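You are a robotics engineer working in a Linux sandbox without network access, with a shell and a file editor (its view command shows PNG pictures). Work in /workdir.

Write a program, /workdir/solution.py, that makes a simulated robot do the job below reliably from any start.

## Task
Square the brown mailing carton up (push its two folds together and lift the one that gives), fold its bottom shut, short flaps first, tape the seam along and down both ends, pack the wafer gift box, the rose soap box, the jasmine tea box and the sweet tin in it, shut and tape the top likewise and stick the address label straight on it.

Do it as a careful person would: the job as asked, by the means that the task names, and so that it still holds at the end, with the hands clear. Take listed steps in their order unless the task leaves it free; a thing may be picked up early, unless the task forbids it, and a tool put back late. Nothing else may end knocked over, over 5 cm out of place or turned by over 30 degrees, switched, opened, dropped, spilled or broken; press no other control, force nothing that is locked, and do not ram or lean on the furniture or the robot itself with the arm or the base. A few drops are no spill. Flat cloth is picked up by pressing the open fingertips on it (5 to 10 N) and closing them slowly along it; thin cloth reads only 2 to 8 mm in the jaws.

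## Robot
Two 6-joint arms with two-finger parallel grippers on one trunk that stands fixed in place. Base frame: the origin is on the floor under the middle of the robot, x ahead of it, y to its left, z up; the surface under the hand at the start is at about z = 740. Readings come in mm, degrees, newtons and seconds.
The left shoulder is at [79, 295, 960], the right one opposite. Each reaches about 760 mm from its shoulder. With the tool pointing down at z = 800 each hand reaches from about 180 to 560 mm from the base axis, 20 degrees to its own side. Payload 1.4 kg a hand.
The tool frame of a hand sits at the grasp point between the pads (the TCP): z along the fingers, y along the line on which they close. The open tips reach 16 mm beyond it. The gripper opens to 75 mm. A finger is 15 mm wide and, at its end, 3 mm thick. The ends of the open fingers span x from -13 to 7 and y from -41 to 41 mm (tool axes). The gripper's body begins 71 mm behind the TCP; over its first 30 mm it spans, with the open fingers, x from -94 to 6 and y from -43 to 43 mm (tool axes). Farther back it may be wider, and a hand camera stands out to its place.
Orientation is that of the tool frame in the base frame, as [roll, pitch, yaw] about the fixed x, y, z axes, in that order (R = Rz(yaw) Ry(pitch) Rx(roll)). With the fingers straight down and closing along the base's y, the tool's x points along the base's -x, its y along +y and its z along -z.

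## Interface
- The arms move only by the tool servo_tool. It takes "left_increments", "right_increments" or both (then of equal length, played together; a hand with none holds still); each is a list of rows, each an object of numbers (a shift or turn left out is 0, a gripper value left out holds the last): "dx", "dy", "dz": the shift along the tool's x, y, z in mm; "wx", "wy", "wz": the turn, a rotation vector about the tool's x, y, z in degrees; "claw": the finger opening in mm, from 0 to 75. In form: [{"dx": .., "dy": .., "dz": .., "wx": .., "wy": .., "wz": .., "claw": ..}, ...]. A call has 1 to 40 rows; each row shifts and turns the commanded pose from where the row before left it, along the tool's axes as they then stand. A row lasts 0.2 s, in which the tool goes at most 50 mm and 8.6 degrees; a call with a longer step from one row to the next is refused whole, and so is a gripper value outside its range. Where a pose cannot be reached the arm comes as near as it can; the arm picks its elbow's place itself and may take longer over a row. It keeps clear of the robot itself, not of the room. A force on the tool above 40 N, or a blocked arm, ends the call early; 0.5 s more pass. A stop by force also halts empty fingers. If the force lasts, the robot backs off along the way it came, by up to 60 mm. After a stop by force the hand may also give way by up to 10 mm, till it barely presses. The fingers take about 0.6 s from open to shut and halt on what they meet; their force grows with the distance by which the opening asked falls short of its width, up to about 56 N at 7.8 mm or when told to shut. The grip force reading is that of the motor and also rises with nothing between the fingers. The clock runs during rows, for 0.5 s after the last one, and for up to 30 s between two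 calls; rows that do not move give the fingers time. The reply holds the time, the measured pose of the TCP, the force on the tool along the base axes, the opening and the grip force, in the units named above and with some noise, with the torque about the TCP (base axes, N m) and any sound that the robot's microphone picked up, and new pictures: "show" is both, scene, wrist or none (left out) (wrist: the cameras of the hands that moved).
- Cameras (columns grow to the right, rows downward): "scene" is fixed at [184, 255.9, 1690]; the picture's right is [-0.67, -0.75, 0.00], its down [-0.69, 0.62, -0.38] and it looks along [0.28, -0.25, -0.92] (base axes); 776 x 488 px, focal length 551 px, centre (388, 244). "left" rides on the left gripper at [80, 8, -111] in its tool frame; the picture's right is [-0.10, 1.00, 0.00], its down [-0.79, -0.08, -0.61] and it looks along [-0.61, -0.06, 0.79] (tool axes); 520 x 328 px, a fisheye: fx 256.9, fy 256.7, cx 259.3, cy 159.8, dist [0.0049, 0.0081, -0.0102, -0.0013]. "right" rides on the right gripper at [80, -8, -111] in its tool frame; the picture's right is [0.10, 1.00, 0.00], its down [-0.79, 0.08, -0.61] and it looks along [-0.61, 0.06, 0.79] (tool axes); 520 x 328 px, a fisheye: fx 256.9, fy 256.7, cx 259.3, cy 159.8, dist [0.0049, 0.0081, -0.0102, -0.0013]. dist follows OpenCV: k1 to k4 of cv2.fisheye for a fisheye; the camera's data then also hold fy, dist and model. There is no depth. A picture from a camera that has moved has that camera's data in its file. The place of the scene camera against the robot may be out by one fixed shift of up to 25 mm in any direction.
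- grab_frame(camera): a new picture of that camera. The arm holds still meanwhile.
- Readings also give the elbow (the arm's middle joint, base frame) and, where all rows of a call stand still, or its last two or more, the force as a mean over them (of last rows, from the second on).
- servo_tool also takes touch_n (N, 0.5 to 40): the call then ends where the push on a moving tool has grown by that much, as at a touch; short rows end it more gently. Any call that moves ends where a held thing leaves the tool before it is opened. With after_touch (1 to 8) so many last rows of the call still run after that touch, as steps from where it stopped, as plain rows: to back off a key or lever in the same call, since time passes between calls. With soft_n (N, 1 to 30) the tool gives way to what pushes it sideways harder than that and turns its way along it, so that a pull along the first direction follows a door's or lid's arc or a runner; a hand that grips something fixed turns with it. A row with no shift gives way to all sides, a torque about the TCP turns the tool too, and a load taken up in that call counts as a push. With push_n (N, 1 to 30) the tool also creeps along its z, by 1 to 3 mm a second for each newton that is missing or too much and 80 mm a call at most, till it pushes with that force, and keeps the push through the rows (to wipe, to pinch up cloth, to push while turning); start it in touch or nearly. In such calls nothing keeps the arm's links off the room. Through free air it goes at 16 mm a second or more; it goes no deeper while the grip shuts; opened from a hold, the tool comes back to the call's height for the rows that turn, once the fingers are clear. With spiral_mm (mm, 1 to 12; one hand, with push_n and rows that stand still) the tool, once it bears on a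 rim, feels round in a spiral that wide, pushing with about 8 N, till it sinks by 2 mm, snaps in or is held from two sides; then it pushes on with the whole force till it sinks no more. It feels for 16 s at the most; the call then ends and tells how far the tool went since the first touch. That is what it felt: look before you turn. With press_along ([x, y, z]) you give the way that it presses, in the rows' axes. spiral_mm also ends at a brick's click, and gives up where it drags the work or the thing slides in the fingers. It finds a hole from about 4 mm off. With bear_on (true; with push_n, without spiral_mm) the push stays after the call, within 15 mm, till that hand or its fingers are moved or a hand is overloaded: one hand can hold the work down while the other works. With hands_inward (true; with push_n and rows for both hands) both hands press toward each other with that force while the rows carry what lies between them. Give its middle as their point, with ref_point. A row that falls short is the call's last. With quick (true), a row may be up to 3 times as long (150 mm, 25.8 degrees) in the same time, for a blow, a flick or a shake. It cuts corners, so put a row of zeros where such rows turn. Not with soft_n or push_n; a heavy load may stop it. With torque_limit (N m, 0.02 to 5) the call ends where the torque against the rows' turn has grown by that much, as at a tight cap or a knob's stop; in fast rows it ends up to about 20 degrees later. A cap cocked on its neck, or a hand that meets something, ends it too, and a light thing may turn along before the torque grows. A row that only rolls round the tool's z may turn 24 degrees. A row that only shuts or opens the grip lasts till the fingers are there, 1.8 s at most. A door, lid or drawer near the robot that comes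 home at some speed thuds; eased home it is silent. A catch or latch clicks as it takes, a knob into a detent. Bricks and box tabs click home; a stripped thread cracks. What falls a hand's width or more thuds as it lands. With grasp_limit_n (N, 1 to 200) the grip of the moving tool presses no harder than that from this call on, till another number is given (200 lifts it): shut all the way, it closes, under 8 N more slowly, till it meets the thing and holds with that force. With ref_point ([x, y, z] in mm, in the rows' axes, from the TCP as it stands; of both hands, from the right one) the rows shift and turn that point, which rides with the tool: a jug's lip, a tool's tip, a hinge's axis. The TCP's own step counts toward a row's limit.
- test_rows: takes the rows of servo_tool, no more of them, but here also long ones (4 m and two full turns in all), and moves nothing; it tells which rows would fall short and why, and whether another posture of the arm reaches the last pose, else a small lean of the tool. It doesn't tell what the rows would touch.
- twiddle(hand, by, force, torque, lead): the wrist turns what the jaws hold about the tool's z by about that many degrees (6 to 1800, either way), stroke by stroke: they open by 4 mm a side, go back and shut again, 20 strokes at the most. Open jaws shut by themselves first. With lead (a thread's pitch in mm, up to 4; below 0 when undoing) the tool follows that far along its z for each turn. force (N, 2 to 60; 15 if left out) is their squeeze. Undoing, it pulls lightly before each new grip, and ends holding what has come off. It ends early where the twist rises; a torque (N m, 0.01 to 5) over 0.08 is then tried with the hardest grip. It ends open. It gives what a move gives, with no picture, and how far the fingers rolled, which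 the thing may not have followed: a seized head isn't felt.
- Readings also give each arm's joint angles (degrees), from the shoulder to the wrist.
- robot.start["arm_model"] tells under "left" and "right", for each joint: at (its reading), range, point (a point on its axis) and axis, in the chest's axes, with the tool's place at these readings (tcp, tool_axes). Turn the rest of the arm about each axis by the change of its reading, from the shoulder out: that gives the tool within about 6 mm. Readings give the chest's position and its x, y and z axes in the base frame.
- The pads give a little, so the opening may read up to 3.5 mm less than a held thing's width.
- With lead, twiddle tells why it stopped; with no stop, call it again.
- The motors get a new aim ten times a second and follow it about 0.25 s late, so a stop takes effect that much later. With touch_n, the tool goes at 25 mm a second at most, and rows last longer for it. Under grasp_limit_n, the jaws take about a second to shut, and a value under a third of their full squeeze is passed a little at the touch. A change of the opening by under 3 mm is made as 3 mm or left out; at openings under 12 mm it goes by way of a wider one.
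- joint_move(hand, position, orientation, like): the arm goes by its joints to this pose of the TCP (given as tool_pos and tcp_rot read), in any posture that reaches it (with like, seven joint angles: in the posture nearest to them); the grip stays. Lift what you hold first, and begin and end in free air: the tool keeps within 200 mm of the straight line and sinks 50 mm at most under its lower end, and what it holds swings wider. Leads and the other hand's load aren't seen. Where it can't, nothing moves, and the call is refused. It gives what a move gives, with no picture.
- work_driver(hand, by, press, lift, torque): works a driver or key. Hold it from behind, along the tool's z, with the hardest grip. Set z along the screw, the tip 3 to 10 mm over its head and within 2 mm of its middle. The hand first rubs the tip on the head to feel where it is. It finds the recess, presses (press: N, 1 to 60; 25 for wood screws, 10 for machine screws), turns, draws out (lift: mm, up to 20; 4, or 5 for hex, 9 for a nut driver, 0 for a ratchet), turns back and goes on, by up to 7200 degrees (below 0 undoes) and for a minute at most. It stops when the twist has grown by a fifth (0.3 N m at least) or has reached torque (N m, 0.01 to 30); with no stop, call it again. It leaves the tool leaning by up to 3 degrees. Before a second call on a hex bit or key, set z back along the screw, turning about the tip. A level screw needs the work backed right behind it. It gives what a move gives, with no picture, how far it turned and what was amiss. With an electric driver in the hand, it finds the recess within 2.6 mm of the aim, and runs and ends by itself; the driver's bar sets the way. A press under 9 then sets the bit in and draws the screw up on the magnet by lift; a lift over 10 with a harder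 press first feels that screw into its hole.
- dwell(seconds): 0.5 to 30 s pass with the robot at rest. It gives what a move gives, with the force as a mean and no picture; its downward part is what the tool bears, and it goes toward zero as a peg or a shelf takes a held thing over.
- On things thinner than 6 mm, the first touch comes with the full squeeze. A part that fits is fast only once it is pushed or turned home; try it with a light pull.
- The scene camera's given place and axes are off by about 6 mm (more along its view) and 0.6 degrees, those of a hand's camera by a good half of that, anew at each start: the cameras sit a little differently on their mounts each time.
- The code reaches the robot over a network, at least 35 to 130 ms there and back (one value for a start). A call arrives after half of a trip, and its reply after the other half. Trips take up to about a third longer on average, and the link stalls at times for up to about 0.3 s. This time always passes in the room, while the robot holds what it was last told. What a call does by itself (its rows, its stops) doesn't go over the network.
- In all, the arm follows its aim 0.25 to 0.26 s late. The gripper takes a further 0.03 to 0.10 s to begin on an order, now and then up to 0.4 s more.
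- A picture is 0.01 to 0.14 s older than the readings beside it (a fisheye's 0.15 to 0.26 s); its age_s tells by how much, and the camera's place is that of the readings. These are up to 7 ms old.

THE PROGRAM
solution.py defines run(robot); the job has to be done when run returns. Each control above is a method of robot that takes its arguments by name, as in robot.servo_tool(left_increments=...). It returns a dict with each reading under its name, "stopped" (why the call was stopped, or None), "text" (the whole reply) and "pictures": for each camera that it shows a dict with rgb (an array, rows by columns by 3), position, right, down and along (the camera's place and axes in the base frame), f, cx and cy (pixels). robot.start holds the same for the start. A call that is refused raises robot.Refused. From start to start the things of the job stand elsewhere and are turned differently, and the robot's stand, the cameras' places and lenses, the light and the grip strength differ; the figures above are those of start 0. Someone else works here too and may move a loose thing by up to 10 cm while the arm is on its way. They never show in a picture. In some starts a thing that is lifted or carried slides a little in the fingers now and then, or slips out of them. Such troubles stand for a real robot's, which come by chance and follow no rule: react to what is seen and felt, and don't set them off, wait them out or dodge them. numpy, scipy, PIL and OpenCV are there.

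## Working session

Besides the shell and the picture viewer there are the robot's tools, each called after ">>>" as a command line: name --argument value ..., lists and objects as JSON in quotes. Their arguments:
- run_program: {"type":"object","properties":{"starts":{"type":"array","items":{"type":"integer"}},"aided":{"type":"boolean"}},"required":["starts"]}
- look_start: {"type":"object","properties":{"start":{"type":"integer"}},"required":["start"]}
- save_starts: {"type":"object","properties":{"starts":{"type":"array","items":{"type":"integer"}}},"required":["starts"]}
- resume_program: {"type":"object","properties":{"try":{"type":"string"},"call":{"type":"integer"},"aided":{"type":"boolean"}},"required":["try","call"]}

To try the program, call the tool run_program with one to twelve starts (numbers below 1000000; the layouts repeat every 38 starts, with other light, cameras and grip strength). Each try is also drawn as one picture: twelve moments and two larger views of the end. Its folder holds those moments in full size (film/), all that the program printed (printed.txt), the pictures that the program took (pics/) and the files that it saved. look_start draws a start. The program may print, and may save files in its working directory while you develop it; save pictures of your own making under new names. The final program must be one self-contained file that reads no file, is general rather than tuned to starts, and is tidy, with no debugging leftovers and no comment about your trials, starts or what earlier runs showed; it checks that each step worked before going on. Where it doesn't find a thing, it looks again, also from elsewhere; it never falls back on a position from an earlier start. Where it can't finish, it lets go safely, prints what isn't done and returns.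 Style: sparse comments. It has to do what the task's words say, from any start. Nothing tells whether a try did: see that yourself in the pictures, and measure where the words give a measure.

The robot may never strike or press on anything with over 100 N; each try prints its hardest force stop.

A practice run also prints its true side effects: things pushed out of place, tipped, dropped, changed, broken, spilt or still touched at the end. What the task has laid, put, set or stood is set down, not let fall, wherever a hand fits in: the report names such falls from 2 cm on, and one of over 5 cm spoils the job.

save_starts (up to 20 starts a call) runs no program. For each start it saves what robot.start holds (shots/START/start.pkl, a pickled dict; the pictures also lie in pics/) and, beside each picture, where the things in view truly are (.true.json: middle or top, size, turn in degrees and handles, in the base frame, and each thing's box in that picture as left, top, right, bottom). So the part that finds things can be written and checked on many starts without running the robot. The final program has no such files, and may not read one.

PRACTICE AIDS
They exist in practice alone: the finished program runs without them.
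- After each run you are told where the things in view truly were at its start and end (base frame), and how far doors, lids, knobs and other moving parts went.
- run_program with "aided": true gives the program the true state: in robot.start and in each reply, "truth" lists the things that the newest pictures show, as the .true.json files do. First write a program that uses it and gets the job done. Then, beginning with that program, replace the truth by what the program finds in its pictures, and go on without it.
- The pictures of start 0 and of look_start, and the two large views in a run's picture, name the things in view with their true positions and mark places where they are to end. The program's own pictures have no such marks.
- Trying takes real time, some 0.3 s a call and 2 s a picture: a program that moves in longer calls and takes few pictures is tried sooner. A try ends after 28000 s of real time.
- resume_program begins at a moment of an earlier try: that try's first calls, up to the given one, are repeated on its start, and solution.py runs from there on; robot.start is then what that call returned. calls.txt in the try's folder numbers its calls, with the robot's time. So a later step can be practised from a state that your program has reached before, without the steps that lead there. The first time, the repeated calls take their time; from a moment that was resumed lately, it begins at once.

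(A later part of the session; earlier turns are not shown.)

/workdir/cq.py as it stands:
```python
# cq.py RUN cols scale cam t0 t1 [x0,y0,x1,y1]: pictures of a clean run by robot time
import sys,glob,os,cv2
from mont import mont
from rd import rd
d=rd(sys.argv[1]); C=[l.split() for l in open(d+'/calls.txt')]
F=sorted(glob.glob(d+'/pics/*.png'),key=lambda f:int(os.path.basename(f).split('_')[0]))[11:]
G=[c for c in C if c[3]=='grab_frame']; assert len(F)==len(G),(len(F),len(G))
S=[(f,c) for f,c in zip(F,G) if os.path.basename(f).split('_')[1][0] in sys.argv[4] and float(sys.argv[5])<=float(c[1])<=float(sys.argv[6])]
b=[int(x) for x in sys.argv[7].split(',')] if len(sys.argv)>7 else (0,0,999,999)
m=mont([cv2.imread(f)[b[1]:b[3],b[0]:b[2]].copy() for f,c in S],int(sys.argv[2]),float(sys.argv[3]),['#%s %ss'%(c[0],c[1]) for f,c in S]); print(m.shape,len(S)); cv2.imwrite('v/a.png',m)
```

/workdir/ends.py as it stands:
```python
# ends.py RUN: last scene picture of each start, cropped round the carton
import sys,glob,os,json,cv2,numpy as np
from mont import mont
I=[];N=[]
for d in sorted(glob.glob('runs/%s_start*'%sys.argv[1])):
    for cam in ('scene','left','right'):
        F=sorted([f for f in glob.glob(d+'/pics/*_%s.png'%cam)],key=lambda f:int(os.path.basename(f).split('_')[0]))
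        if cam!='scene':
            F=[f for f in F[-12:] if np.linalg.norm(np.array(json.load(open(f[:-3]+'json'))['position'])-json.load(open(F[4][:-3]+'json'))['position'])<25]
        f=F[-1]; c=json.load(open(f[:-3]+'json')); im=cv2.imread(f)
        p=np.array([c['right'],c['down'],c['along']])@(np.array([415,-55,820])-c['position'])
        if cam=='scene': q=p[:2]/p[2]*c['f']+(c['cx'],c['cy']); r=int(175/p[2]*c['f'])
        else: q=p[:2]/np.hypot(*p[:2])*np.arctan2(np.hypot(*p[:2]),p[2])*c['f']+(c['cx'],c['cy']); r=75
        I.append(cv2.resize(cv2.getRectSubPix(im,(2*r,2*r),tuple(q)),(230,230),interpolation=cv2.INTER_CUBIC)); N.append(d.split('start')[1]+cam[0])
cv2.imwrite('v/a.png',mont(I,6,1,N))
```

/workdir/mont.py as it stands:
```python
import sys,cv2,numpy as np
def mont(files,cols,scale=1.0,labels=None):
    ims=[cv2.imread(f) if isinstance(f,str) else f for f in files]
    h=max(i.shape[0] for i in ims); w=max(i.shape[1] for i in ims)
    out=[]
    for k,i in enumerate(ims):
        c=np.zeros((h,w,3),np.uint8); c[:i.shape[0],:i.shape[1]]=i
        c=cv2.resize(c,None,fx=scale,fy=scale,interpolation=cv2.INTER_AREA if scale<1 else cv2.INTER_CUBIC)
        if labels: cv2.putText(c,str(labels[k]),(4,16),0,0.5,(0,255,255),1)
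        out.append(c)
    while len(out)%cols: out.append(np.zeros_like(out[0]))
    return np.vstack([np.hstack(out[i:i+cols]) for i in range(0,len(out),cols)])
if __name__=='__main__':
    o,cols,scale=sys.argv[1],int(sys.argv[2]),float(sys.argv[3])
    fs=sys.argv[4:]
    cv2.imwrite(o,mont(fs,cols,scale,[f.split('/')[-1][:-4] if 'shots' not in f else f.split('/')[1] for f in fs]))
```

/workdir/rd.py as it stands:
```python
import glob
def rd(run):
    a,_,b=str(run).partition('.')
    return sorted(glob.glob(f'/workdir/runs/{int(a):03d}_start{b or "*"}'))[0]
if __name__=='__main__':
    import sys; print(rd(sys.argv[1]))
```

View /workdir/v/a.png

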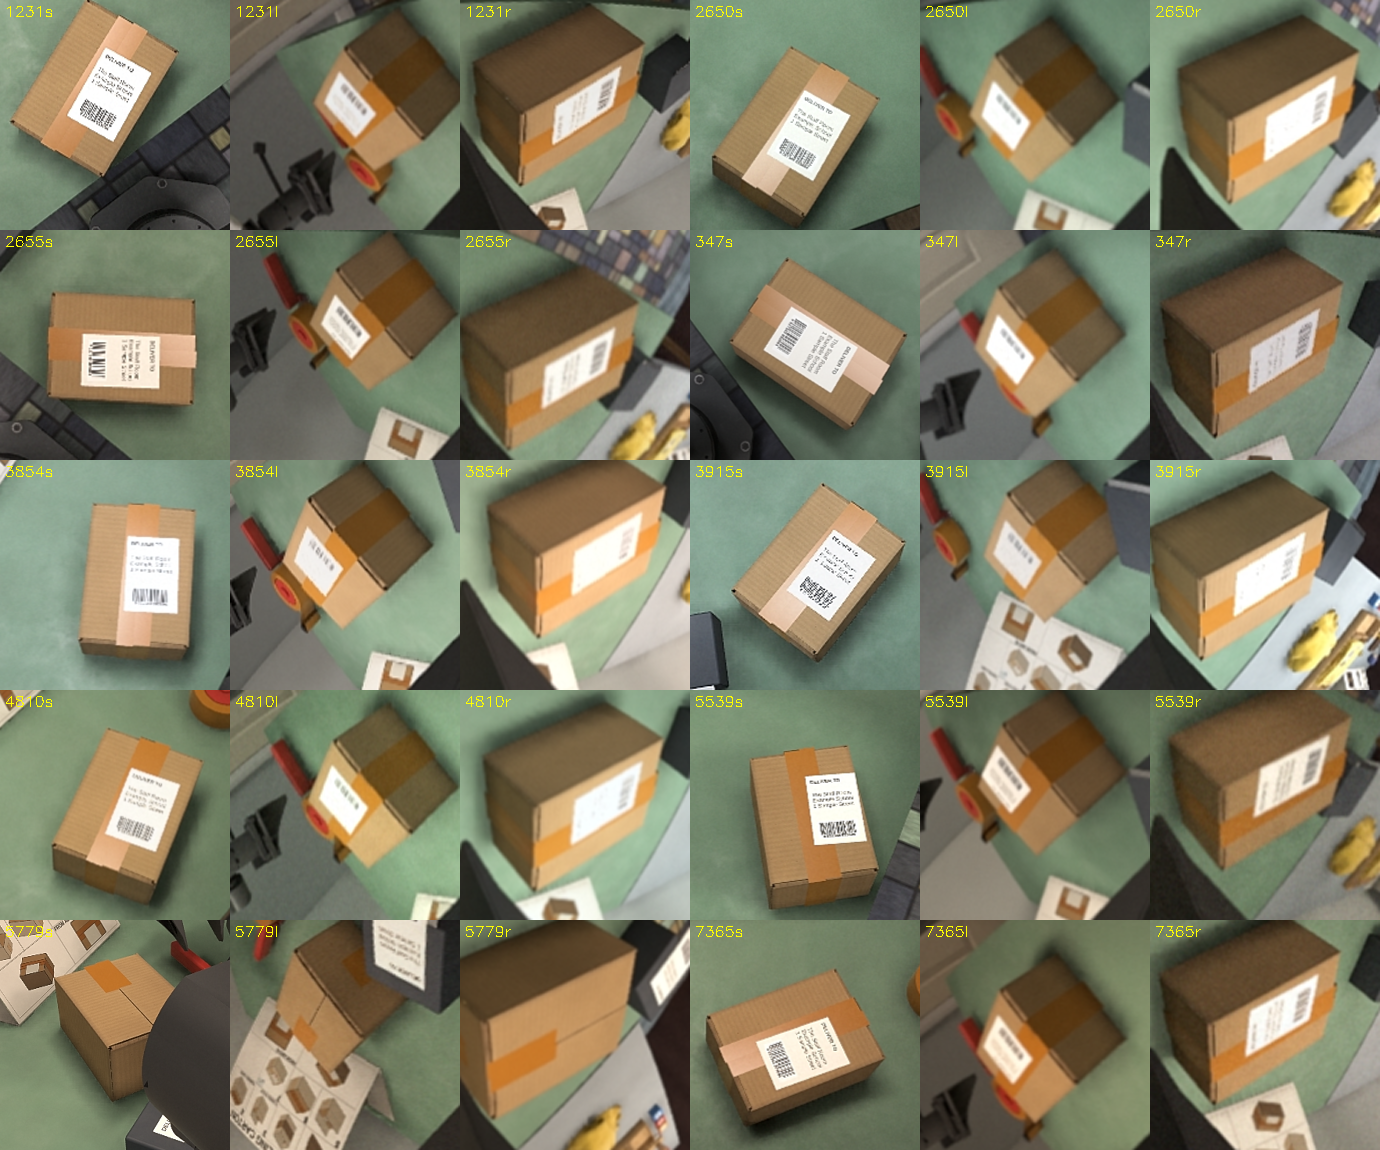

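```bash
cd /workdir; python3 - 91.5779 5 0.75 s 1050 1660 170,60,530,380 < cq.py; python3 - 91.5779 7 0.55 s 1400 1660 170,60,530,380 < cq.py
```

```text
(1440, 1350, 3) 30
(528, 1386, 3) 17
```

View /workdir/v/a.png

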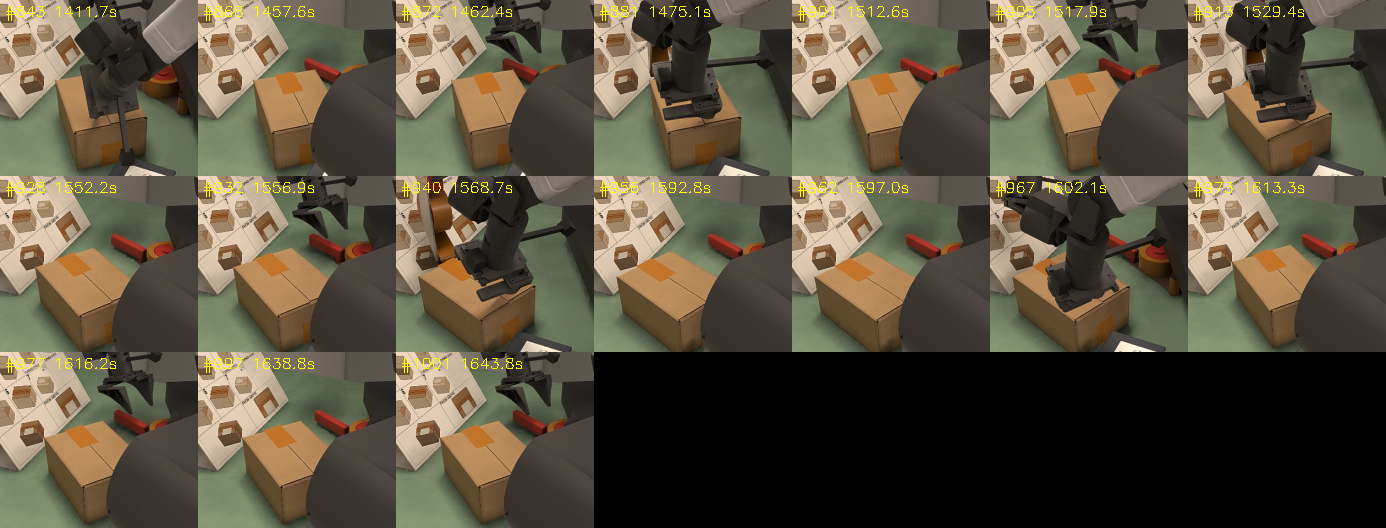

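```bash
cd /workdir && export OMP_NUM_THREADS=1; python3 xb.py && cat src/dbg.py | cut -c1-260
```

```text
import pickle,builtins,base64,traceback,time,copy
_out=open('out.txt','w')
def print(*a): builtins.print(*a,file=_out,flush=True)
np.set_printoptions(precision=1,suppress=True,linewidth=170)
STATE=None
TRUTH={}
def short(n): return n.replace('brown mailing carton','c')
class Proxy:
    def __init__(s,r):
        s.r=r; s.start=r.start; s.Refused=r.Refused; s.log=[]; s.job=None; s.quiet=False
    def snap(s):
        j=s.job
        if j is None: return None
        return copy.deepcopy({n:{k:v for k,v in o.__dict__.items() if k not in('robot','room','arms','eyes','reading','shapes','doubts','take_stock','glance','survey')} for n,o in parts(j).items()}|dict(lies={n:LIES[n].index(j.eyes.shapes[n]) for n in LIES},do
    def note(s,r):
        s.log.append(dict(r))
        if r.get('pictures') and r.get('truth'):
            f={short(t['name']):t for t in r['truth']}; TRUTH.update(f)
            for t in f.values(): t['call']=len(s.log)-1
            print('    T',' '.join('%s=%d'%(''.join(w[0] for w in n.split()[1:]),t['now']) for n,t in sorted(f.items()) if 'now' in t),*['%s %s %s %s;'%(n[:8],np.int_(t.get('centre',t.get('top'))),t.get('yaw'),t.get('tilt','')) for n,t in f.items() if n in WAT
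    def __getattr__(s,name):
        def call(**k):
            if s.log and s.log[-1] is not None: s.log[-1].setdefault('state',s.snap())
            r=getattr(s.r,name)(**k)
            if name=='servo_tool':
                st=[f.name for f in traceback.extract_stack() if f.name not in('call','send','move','go','run','main','<lambda>','attempt')][-2:]
                for h in HANDS:
                    if h+'_increments' in k:
                        print('#%d'%len(s.log),'/'.join(st),h[0],'t',r['t'],np.int_(np.round(r[h+'_tool_pos'])),'e',np.int_(np.round(vec(*r[h+'_tool_pos'])-s.job.arms.aim[h][:3,3])),'F',vec(*(r.get(h+'_mean force') or r[h+'_contact_force'])),'op',r[h+'_opening
            extra=[l[:220] for l in r['text'].split('\n') if l and not l.startswith(('left_','right_','chest','t:','left joints','right joints','stops so far')) and 'png' not in l]
            if extra: print('  TEXT',extra)
            s.note(r); gun_report(s.job,r)
            return r
        return call
WATCH=['c inside']
def parts(j): return dict(job=j,**{n:getattr(j,n) for n in('arms','room','eyes') if hasattr(j,n)})
def mark(name):
    P.log[-1]['state']=P.snap(); print('=== %s at call %d%s'%(name,len(P.log)-1,'' if 't' in P.log[-1] else ' (no readings)'))
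def pic(*cams):
    for c in cams: P.grab_frame(camera=c)
def run(robot):
    global P
    P=Proxy(robot)
    st=pickle.loads(base64.b64decode(STATE)) if STATE else None
    if st: P.log=[None]*st['n']; P.start=dict(st['reading'],**robot.start); TRUTH.update(st['truth'])
    P.note(P.start)
    j=P.job=Job(P)
    if st:
        for n,o in parts(j).items(): o.__dict__.update(st['state'].get(n,{}))
        j.eyes.shapes.update({n:LIES[n][i] for n,i in st['state'].get('lies',{}).items()}); j.eyes.doubts.update({n:LIES[n] for n in LIES if n in st['state'].get('doubts',()) or n not in j.eyes.places})
        if st['state'].get('shape'):
            (a,k),an=st['state']['shape']; j.eyes.shapes['carton']=carton_shape(*a,**k); j.eyes.shapes['carton'].angles=an
    try: main(j)
    except Exception: print(traceback.format_exc()[-1500:])
    finally:
        mark('end'); pickle.dump(P.log,open('log.pkl','wb'))
VERB=[False]; LOUD=[]
_ease=Arms.ease
def ease(s,hand,poses,skip=(),opening=None,other=True):
    v=_ease(s,hand,poses,skip,opening,other)
    if VERB[0] and np.ndim(v)==0:
        q,sp=solve(hand,np.reshape(poses,(-1,4,4))); k=int(np.argmin(sp)); b=s.balls(hand,q,opening)
        G={n:np.min([block_gap(x,b[0])-b[1] for x in S],0) for n,S in s.room.solids.items() if n not in skip and S}
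        n=min(G,key=lambda n:G[n].min())
        print('      ease %s %.0f: spare %.0f at %d %s; %s %.0f at %s; other %.0f'%(hand,v,sp[k],k,np.int_(q[k]),n,G[n].min(),np.int_(np.unravel_index(G[n].argmin(),G[n].shape)),balls_gap(b,s.balls(OTHER[hand])).min() if other else 999))
    return v
Arms.ease=ease
_choose=choose
def choose(options,rate,what,enough=6):
    t=time.time(); R=[]
    def r(o): R.append((rate(o),o)); return R[-1][0]
    VERB[0]=what in LOUD
    try: return _choose(options,r,what,enough)
    finally:
        sc,ch=max(R,key=lambda p:p[0],default=(-99,None))
        f=lambda c:'T(%d,%d,%d,%d)'%(*c[:3,3],heading(c)) if isinstance(c,np.ndarray) and c.shape==(4,4) else '('+' '.join(map(f,c))+')' if isinstance(c,(tuple,list)) else str(c)
        print('   chose',what,'%.1f'%sc,f(ch)[:100],'(%d, %.1fs)'%(len(R),time.time()-t))
        if sc<0 and R: VERB[0]=True; rate(ch)
        VERB[0]=False
CS=[None]; _cs=carton_shape
def carton_shape(*a,**k): s=_cs(*a,**k); s.made=(a,k); return s
def steps(j,upto=99,limit=7):
    n=0
    for i,(w,f,*a) in enumerate(j.steps()[:upto]):
        k=0
        while getattr(j,'done',0)<=i:
            try:
                if f(*a): j.done=i+1
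            except (Trouble,P.Refused) as t:
                mark('TROUBLE in %s: %s [%s]'%(f.__name__,t,'/'.join(x.name for x in traceback.extract_tb(t.__traceback__)[2:] if x.name not in('go','move','send')))); n+=1
                if n>=limit: return
                j.let_go()
            k+=1; mark('%d %s %s %s'%(i,f.__name__,a,'done' if getattr(j,'done',0)>i else 'round'))
            if k>13: return print('TROUBLE: too many rounds')
def gun_report(j,r):
    ld=j.arms.load[RIGHT]
    if not ld or ld['name']!='gun' or 'carton' not in j.eyes.places: return
    S=j.eyes.places['carton']; G=j.arms.at(RIGHT,r if 'left_tool_pos' in r else None)@inv(ld['grip'])
    def d(G):
        L=inv(S)@G; h=-L[:3,0]
        return '%s a %.0f side %.0f twist %.0f'%(apply(L,ROLLER),atan(h[2],h[1]),np.degrees(np.arcsin(h[0])),np.degrees(np.arcsin(L[0,1])))
    t=[t for t in r.get('truth') or [] if t['name']=='red tape gun' and r.get('pictures')]
    s=''
    if t:
        t=t[0]
        def res(w):
            R=turned(w)@G[:3,:3]
            return [*(R@vec(-93,-17.3,0)+t['centre']-t['handles'][0]),1.5*np.hypot(R[0,0],R[1,0])*wrap(heading(R)-t['yaw']),1.5*(np.degrees(np.arccos(np.clip(R[2,2],-1,1)))-t.get('tilt',0)),*(0.15*w)]
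        s='| true '+d(pose(t['centre'],turned(least_squares(res,np.zeros(3)+.1).x)@G[:3,:3])@pose((0,0,-29)))
    if G[2,3]>TABLE+70 and (s or 'left_tool_pos' in r): print('      gun',d(G),s)
```

>>> run_program --starts '[5779,231,269,3854,5539]' --aided true

```text
start 5779: the program ran to its end; ended at 1357 s after 851 calls; force stops 0; side effects: none; picture: runs/092_start5779/film.png
truly, at the start (base frame, mm): brown mailing carton middle [300.0, -162.0, 742.0], turned -137.0 degrees; wafer gift box middle [483.0, 93.0, 757.0], turned -33.0 degrees; brown mailing carton inside top [270.0, -129.0, 818.0], turned -137.0 degrees; rose soap box middle [651.0, -125.0, 755.0], turned -125.0 degrees; jasmine tea box middle [475.0, -54.0, 759.0], turned 59.0 degrees; sweet tin middle [542.0, -131.0, 757.0], turned 173.0 degrees; address label middle [289.0, 137.0, 815.0], turned -119.0 degrees; label feeder middle [312.0, 125.0, 777.0], turned -119.0 degrees; brown mailing carton left bottom flap middle [265.0, -79.0, 748.0], turned to 0.0 degrees (shut 90.0, open 0.0); brown mailing carton front bottom flap middle [240.0, -96.0, 742.0], turned to 0.0 degrees (shut 90.0, open 0.0); brown mailing carton front top flap middle [360.0, -227.0, 742.0], turned to 0.0 degrees (shut 90.0, open 0.0); brown mailing carton left top flap middle [380.0, -204.0, 748.0], turned to 0.0 degrees (shut 90.0, open 0.0); brown mailing carton back top flap middle [250.0, -329.0, 751.0], turned to 0.0 degrees (shut 90.0, open 0.0); brown mailing carton left wall middle [322.0, -141.0, 748.0], turned to 2.0 degrees (shut 90.0, open 0.0); brown mailing carton back wall middle [190.0, -263.0, 751.0], turned to 178.0 degrees (shut 90.0, open 0.0); brown mailing carton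 back bottom flap middle [129.0, -198.0, 751.0], turned to 0.0 degrees (shut 90.0, open 0.0)
truly, at the end (base frame, mm): brown mailing carton middle [311.0, -158.0, 792.0], turned 117.0 degrees; address label middle [358.0, -134.0, 845.0], turned -153.0 degrees; brown mailing carton left top flap middle [410.0, -184.0, 839.0], turned to 90.0 degrees (shut 90.0, open 0.0); brown mailing carton left wall middle [428.0, -217.0, 792.0], turned to 88.9 degrees (shut 90.0, open 0.0); carton leaflet middle [569.0, -412.0, 873.0], turned -116.0 degrees; red tape gun middle [64.0, -523.0, 769.0], turned -23.0 degrees; brown mailing carton front top flap middle [345.0, -141.0, 843.0], turned to 90.3 degrees (shut 90.0, open 0.0); label feeder middle [312.0, 125.0, 777.0], turned -119.0 degrees; brown mailing carton back top flap middle [413.0, -103.0, 843.0], turned to 90.2 degrees (shut 90.0, open 0.0); brown mailing carton right top flap middle [348.0, -61.0, 839.0], turned to 90.0 degrees (shut 90.0, open 0.0); brown mailing carton back wall middle [447.0, -86.0, 792.0], turned to 91.1 degrees (shut 90.0, open 0.0); brown mailing carton right wall middle [331.0, -27.0, 792.0], turned to 88.9 degrees (shut 90.0, open 0.0)
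truly, parts that move: brown mailing carton left bottom flap turns from 90 (shut) to 0 (open) degrees: 0 at the start, -0.2 to 143.6 on the way, 89.9 at the end; brown mailing carton front bottom flap turns from 90 (shut) to 0 (open) degrees: 0 at the start, -1.3 to 90.3 on the way, 90 at the end; brown mailing carton front top flap turns from 90 (shut) to 0 (open) degrees: 0 at the start, 0 to 90.3 on the way, 90.3 at the end; brown mailing carton left top flap turns from 90 (shut) to 0 (open) degrees: 0 at the start, -0.7 to 134.2 on the way, 90 at the end; brown mailing carton back top flap turns from 90 (shut) to 0 (open) degrees: 0 at the start, -19.5 to 90.3 on the way, 90.2 at the end; brown mailing carton left wall turns from 90 (shut) to 0 (open) degrees: 2 at the start, 2 to 135 on the way, 88.9 at the end; brown mailing carton back wall turns from 90 (shut) to 0 (open) degrees: 178 at the start, 45 to 178 on the way, 91.1 at the end; brown mailing carton back bottom flap turns from 90 (shut) to 0 (open) degrees: 0 at the start, -18.2 to 90.3 on the way, 90.2 at the end

start 231: the program ran to its end; ended at 1371 s after 827 calls; force stops 0; side effects: none; picture: runs/092_start231/film.png
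truly, at the start (base frame, mm): brown mailing carton middle [300.0, -162.0, 742.0], turned -137.0 degrees; wafer gift box middle [483.0, 93.0, 757.0], turned -33.0 degrees; brown mailing carton inside top [270.0, -129.0, 818.0], turned -137.0 degrees; rose soap box middle [651.0, -125.0, 755.0], turned -125.0 degrees; jasmine tea box middle [475.0, -54.0, 759.0], turned 59.0 degrees; sweet tin middle [542.0, -131.0, 757.0], turned 173.0 degrees; address label middle [289.0, 137.0, 815.0], turned -119.0 degrees; brown mailing carton left top flap middle [380.0, -204.0, 748.0], turned to 0.0 degrees (shut 90.0, open 0.0); brown mailing carton left wall middle [322.0, -141.0, 748.0], turned to 2.0 degrees (shut 90.0, open 0.0); brown mailing carton front top flap middle [360.0, -227.0, 742.0], turned to 0.0 degrees (shut 90.0, open 0.0); label feeder middle [312.0, 125.0, 777.0], turned -119.0 degrees; brown mailing carton left bottom flap middle [265.0, -79.0, 748.0], turned to 0.0 degrees (shut 90.0, open 0.0); brown mailing carton front bottom flap middle [240.0, -96.0, 742.0], turned to 0.0 degrees (shut 90.0, open 0.0); brown mailing carton back top flap middle [250.0, -329.0, 751.0], turned to 0.0 degrees (shut 90.0, open 0.0); brown mailing carton back wall middle [190.0, -263.0, 751.0], turned to 178.0 degrees (shut 90.0, open 0.0); brown mailing carton back bottom flap middle [129.0, -198.0, 751.0], turned to 0.0 degrees (shut 90.0, open 0.0)
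truly, at the end (base frame, mm): brown mailing carton middle [312.0, -158.0, 792.0], turned 117.0 degrees; address label middle [360.0, -132.0, 845.0], turned -155.0 degrees; brown mailing carton left top flap middle [410.0, -183.0, 839.0], turned to 89.9 degrees (shut 90.0, open 0.0); carton leaflet middle [569.0, -412.0, 873.0], turned -116.0 degrees; brown mailing carton left wall middle [428.0, -217.0, 792.0], turned to 88.5 degrees (shut 90.0, open 0.0); red tape gun middle [63.0, -522.0, 769.0], turned -23.0 degrees; brown mailing carton front top flap middle [346.0, -141.0, 843.0], turned to 90.2 degrees (shut 90.0, open 0.0); label feeder middle [312.0, 125.0, 777.0], turned -119.0 degrees; brown mailing carton back top flap middle [413.0, -103.0, 843.0], turned to 90.2 degrees (shut 90.0, open 0.0); brown mailing carton right top flap middle [349.0, -60.0, 839.0], turned to 89.9 degrees (shut 90.0, open 0.0); brown mailing carton back wall middle [447.0, -85.0, 792.0], turned to 91.5 degrees (shut 90.0, open 0.0); brown mailing carton right wall middle [331.0, -26.0, 792.0], turned to 88.5 degrees (shut 90.0, open 0.0)
truly, parts that move: brown mailing carton left top flap turns from 90 (shut) to 0 (open) degrees: 0 at the start, -0.7 to 134.3 on the way, 89.9 at the end; brown mailing carton left wall turns from 90 (shut) to 0 (open) degrees: 2 at the start, 2 to 135 on the way, 88.5 at the end; brown mailing carton front top flap turns from 90 (shut) to 0 (open) degrees: 0 at the start, -0.2 to 90.3 on the way, 90.2 at the end; brown mailing carton left bottom flap turns from 90 (shut) to 0 (open) degrees: 0 at the start, -0.6 to 144 on the way, 89.9 at the end; brown mailing carton front bottom flap turns from 90 (shut) to 0 (open) degrees: 0 at the start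, -2.4 to 90.3 on the way, 90 at the end; brown mailing carton back top flap turns from 90 (shut) to 0 (open) degrees: 0 at the start, -19.4 to 90.3 on the way, 90.2 at the end; brown mailing carton back wall turns from 90 (shut) to 0 (open) degrees: 178 at the start, 45 to 178 on the way, 91.5 at the end; brown mailing carton back bottom flap turns from 90 (shut) to 0 (open) degrees: 0 at the start, -17.9 to 90.3 on the way, 90.2 at the end

start 269: the program ran to its end; ended at 736 s after 454 calls; force stops 0; side effects: none; picture: runs/092_start269/film.png
truly, at the start (base frame, mm): wafer gift box middle [483.0, 93.0, 757.0], turned -33.0 degrees; brown mailing carton inside top [270.0, -129.0, 818.0], turned -137.0 degrees; rose soap box middle [651.0, -125.0, 755.0], turned -125.0 degrees; jasmine tea box middle [475.0, -54.0, 759.0], turned 59.0 degrees; sweet tin middle [542.0, -131.0, 757.0], turned 173.0 degrees; address label middle [289.0, 137.0, 815.0], turned -119.0 degrees; label feeder middle [312.0, 125.0, 777.0], turned -119.0 degrees; brown mailing carton left top flap middle [380.0, -204.0, 748.0], turned to 0.0 degrees (shut 90.0, open 0.0); brown mailing carton front top flap middle [360.0, -227.0, 742.0], turned to 0.0 degrees (shut 90.0, open 0.0); brown mailing carton left wall middle [322.0, -141.0, 748.0], turned to 2.0 degrees (shut 90.0, open 0.0); brown mailing carton left bottom flap middle [265.0, -79.0, 748.0], turned to 0.0 degrees (shut 90.0, open 0.0); brown mailing carton back top flap middle [250.0, -329.0, 751.0], turned to 0.0 degrees (shut 90.0, open 0.0); brown mailing carton back wall middle [190.0, -263.0, 751.0], turned to 178.0 degrees (shut 90.0, open 0.0); brown mailing carton front bottom flap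 middle [240.0, -96.0, 742.0], turned to 0.0 degrees (shut 90.0, open 0.0); brown mailing carton back bottom flap middle [129.0, -198.0, 751.0], turned to 0.0 degrees (shut 90.0, open 0.0); carton leaflet middle [569.0, -411.0, 873.0], turned -116.0 degrees
truly, at the end (base frame, mm): brown mailing carton middle [427.0, -179.0, 866.0], turned 43.0 degrees; wafer gift box middle [548.0, 142.0, 757.0], turned -34.0 degrees; brown mailing carton inside top [375.0, -122.0, 911.0], turned 43.0 degrees; rose soap box middle [651.0, -125.0, 755.0], turned -125.0 degrees; jasmine tea box middle [339.0, -486.0, 759.0], turned 59.0 degrees; sweet tin middle [234.0, -451.0, 757.0], turned 179.0 degrees; address label middle [289.0, 137.0, 815.0], turned -119.0 degrees; brown mailing carton right bottom flap middle [427.0, -72.0, 913.0], turned to 90.0 degrees (shut 90.0, open 0.0); brown mailing carton left bottom flap middle [328.0, -168.0, 913.0], turned to 90.0 degrees (shut 90.0, open 0.0); brown mailing carton right wall middle [456.0, -48.0, 866.0], turned to 87.5 degrees (shut 90.0, open 0.0); brown mailing carton left wall middle [298.0, -192.0, 866.0], turned to 87.5 degrees (shut 90.0, open 0.0); brown mailing carton back bottom flap middle [354.0, -89.0, 917.0], turned to 90.3 degrees (shut 90.0, open 0.0); brown mailing carton front bottom flap middle [401.0, -151.0, 917.0], turned to 90.3 degrees (shut 90.0, open 0.0); brown mailing carton back wall middle [328.0, -61.0, 866.0], turned to 92.5 degrees (shut 90.0, open 0.0); brown mailing carton right top flap middle [456.0, -48.0, 782.0], turned to -0.0 degrees (shut 90.0, open 0.0); brown mailing carton left top flap middle [299.0, -192.0, 782.0], turned to 1.2 degrees (shut 90.0, open 0.0)
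truly, parts that move: brown mailing carton left top flap turns from 90 (shut) to 0 (open) degrees: 0 at the start, 0 to 5.3 on the way, 1.2 at the end; brown mailing carton front top flap turns from 90 (shut) to 0 (open) degrees: 0 at the start, 0 to 4.1 on the way, 0.3 at the end; brown mailing carton left wall turns from 90 (shut) to 0 (open) degrees: 2 at the start, 2 to 135 on the way, 87.5 at the end; brown mailing carton left bottom flap turns from 90 (shut) to 0 (open) degrees: 0 at the start, -0.2 to 144.8 on the way, 90 at the end; brown mailing carton back top flap turns from 90 (shut) to 0 (open) degrees: 0 at the start, 0 to 1 on the way, 0.2 at the end; brown mailing carton back wall turns from 90 (shut) to 0 (open) degrees: 178 at the start, 45 to 178 on the way, 92.5 at the end; brown mailing carton front bottom flap turns from 90 (shut) to 0 (open) degrees: 0 at the start, -0.9 to 90.3 on the way, 90.3 at the end; brown mailing carton back bottom flap turns from 90 (shut) to 0 (open) degrees: 0 at the start, -17.7 to 90.3 on the way, 90.3 at the end

start 3854: the program ran to its end; ended at 1185 s after 701 calls; force stops 0; side effects: none; picture: runs/092_start3854/film.png
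truly, at the start (base frame, mm): brown mailing carton middle [399.0, -41.0, 742.0], turned -84.0 degrees; wafer gift box middle [482.0, 168.0, 757.0], turned -56.0 degrees; brown mailing carton inside top [355.0, -46.0, 818.0], turned -84.0 degrees; rose soap box middle [600.0, -61.0, 755.0], turned 13.0 degrees; jasmine tea box middle [589.0, 115.0, 759.0], turned 99.0 degrees; sweet tin middle [617.0, -152.0, 757.0], turned -59.0 degrees; address label middle [284.0, 263.0, 815.0], turned -92.0 degrees; label feeder middle [310.0, 262.0, 777.0], turned -92.0 degrees; brown mailing carton left bottom flap middle [311.0, -21.0, 748.0], turned to 0.0 degrees (shut 90.0, open 0.0); brown mailing carton back bottom flap middle [327.0, -200.0, 751.0], turned to 0.0 degrees (shut 90.0, open 0.0); brown mailing carton left wall middle [396.0, -11.0, 748.0], turned to 2.0 degrees (shut 90.0, open 0.0); brown mailing carton front bottom flap middle [311.0, -51.0, 742.0], turned to 0.0 degrees (shut 90.0, open 0.0); brown mailing carton back wall middle [416.0, -190.0, 751.0], turned to 178.0 degrees (shut 90.0, open 0.0); brown mailing carton left top flap middle [480.0, -2.0, 748.0], turned to 0.0 degrees (shut 90.0, open 0.0); brown mailing carton front top flap middle [487.0, -31.0, 742.0], turned to 0.0 degrees (shut 90.0, open 0.0); brown mailing carton back top flap middle [504.0, -180.0, 751.0], turned to 0.0 degrees (shut 90.0, open 0.0)
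truly, at the end (base frame, mm): brown mailing carton middle [338.0, -83.0, 792.0], turned 115.0 degrees; address label middle [388.0, -58.0, 845.0], turned -152.0 degrees; label feeder middle [310.0, 262.0, 777.0], turned -92.0 degrees; red tape gun middle [479.0, -425.0, 769.0], turned 14.0 degrees; brown mailing carton left wall middle [453.0, -147.0, 792.0], turned to 89.1 degrees (shut 90.0, open 0.0); brown mailing carton left top flap middle [436.0, -112.0, 839.0], turned to 90.0 degrees (shut 90.0, open 0.0); brown mailing carton front top flap middle [373.0, -67.0, 843.0], turned to 90.3 degrees (shut 90.0, open 0.0); brown mailing carton right wall middle [362.0, 47.0, 792.0], turned to 89.1 degrees (shut 90.0, open 0.0); yellow t-shirt middle [554.0, 679.0, 762.0], its own corners (two of the hem, then the upper outer ends) [[505.0, 654.0, 743.0], [558.0, 685.0, 742.0], [589.0, 619.0, 741.0], [505.0, 792.0, 741.0]], the middle of its top edge [598.0, 716.0, 742.0], 22% lying open; brown mailing carton back top flap middle [442.0, -33.0, 843.0], turned to 90.2 degrees (shut 90.0, open 0.0); brown mailing carton right top flap middle [379.0, 12.0, 839.0], turned to 90.0 degrees (shut 90.0, open 0.0)
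truly, parts that move: brown mailing carton left bottom flap turns from 90 (shut) to 0 (open) degrees: 0 at the start, 0 to 144.2 on the way, 89.7 at the end; brown mailing carton back bottom flap turns from 90 (shut) to 0 (open) degrees: 0 at the start, -19.9 to 90.3 on the way, 90.1 at the end; brown mailing carton left wall turns from 90 (shut) to 0 (open) degrees: 2 at the start, 2 to 135 on the way, 89.1 at the end; brown mailing carton front bottom flap turns from 90 (shut) to 0 (open) degrees: 0 at the start, -0.3 to 90.3 on the way, 90 at the end; brown mailing carton back wall turns from 90 (shut) to 0 (open) degrees: 178 at the start, 45 to 178 on the way, 90.9 at the end; brown mailing carton left top flap turns from 90 (shut) to 0 (open) degrees: 0 at the start, -0.4 to 134.3 on the way, 90 at the end; brown mailing carton front top flap turns from 90 (shut) to 0 (open) degrees: 0 at the start, -0.1 to 90.3 on the way, 90.3 at the end; brown mailing carton back top flap turns from 90 (shut) to 0 (open) degrees: 0 at the start, -17.6 to 90.3 on the way, 90.2 at the end

start 5539: the program ran to its end; ended at 1157 s after 677 calls; force stops 0; side effects: none; picture: runs/092_start5539/film.png
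truly, at the start (base frame, mm): brown mailing carton middle [459.0, -44.0, 742.0], turned -95.0 degrees; wafer gift box middle [689.0, 221.0, 757.0], turned -36.0 degrees; brown mailing carton inside top [415.0, -40.0, 818.0], turned -95.0 degrees; rose soap box middle [647.0, -58.0, 755.0], turned -37.0 degrees; jasmine tea box middle [654.0, 109.0, 759.0], turned -11.0 degrees; sweet tin middle [629.0, -300.0, 757.0], turned 24.0 degrees; address label middle [413.0, 216.0, 815.0], turned -95.0 degrees; brown mailing carton back bottom flap middle [356.0, -185.0, 751.0], turned to 0.0 degrees (shut 90.0, open 0.0); brown mailing carton front bottom flap middle [371.0, -36.0, 742.0], turned to 0.0 degrees (shut 90.0, open 0.0); brown mailing carton left bottom flap middle [377.0, -6.0, 748.0], turned to 0.0 degrees (shut 90.0, open 0.0); brown mailing carton back wall middle [445.0, -194.0, 751.0], turned to 178.0 degrees (shut 90.0, open 0.0); brown mailing carton left wall middle [462.0, -14.0, 748.0], turned to 2.0 degrees (shut 90.0, open 0.0); brown mailing carton back top flap middle [533.0, -202.0, 751.0], turned to 0.0 degrees (shut 90.0, open 0.0); brown mailing carton front top flap middle [547.0, -53.0, 742.0], turned to 0.0 degrees (shut 90.0, open 0.0); brown mailing carton left top flap middle [546.0, -22.0, 748.0], turned to 0.0 degrees (shut 90.0, open 0.0); label feeder middle [439.0, 214.0, 777.0], turned -95.0 degrees
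truly, at the end (base frame, mm): brown mailing carton middle [341.0, -83.0, 792.0], turned 116.0 degrees; address label middle [381.0, -65.0, 845.0], turned -156.0 degrees; red tape gun middle [444.0, -456.0, 769.0], turned 5.0 degrees; label feeder middle [439.0, 214.0, 777.0], turned -95.0 degrees; brown mailing carton left top flap middle [440.0, -110.0, 839.0], turned to 90.0 degrees (shut 90.0, open 0.0); brown mailing carton left wall middle [457.0, -144.0, 792.0], turned to 89.0 degrees (shut 90.0, open 0.0); brown mailing carton front top flap middle [376.0, -66.0, 843.0], turned to 90.3 degrees (shut 90.0, open 0.0); brown mailing carton right wall middle [363.0, 48.0, 792.0], turned to 89.0 degrees (shut 90.0, open 0.0); brown mailing carton back top flap middle [444.0, -30.0, 843.0], turned to 90.2 degrees (shut 90.0, open 0.0); brown mailing carton right top flap middle [380.0, 14.0, 839.0], turned to 90.0 degrees (shut 90.0, open 0.0)
truly, parts that move: brown mailing carton back bottom flap turns from 90 (shut) to 0 (open) degrees: 0 at the start, -19.5 to 90.3 on the way, 90 at the end; brown mailing carton front bottom flap turns from 90 (shut) to 0 (open) degrees: 0 at the start, -0.4 to 90.3 on the way, 90 at the end; brown mailing carton left bottom flap turns from 90 (shut) to 0 (open) degrees: 0 at the start, 0 to 144.7 on the way, 89.7 at the end; brown mailing carton back wall turns from 90 (shut) to 0 (open) degrees: 178 at the start, 45 to 178 on the way, 91 at the end; brown mailing carton left wall turns from 90 (shut) to 0 (open) degrees: 2 at the start, 2 to 135 on the way, 89 at the end; brown mailing carton back top flap turns from 90 (shut) to 0 (open) degrees: 0 at the start, -19.5 to 90.3 on the way, 90.2 at the end; brown mailing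 carton front top flap turns from 90 (shut) to 0 (open) degrees: 0 at the start, 0 to 90.3 on the way, 90.3 at the end; brown mailing carton left top flap turns from 90 (shut) to 0 (open) degrees: 0 at the start, -0.5 to 134.3 on the way, 90 at the end
```

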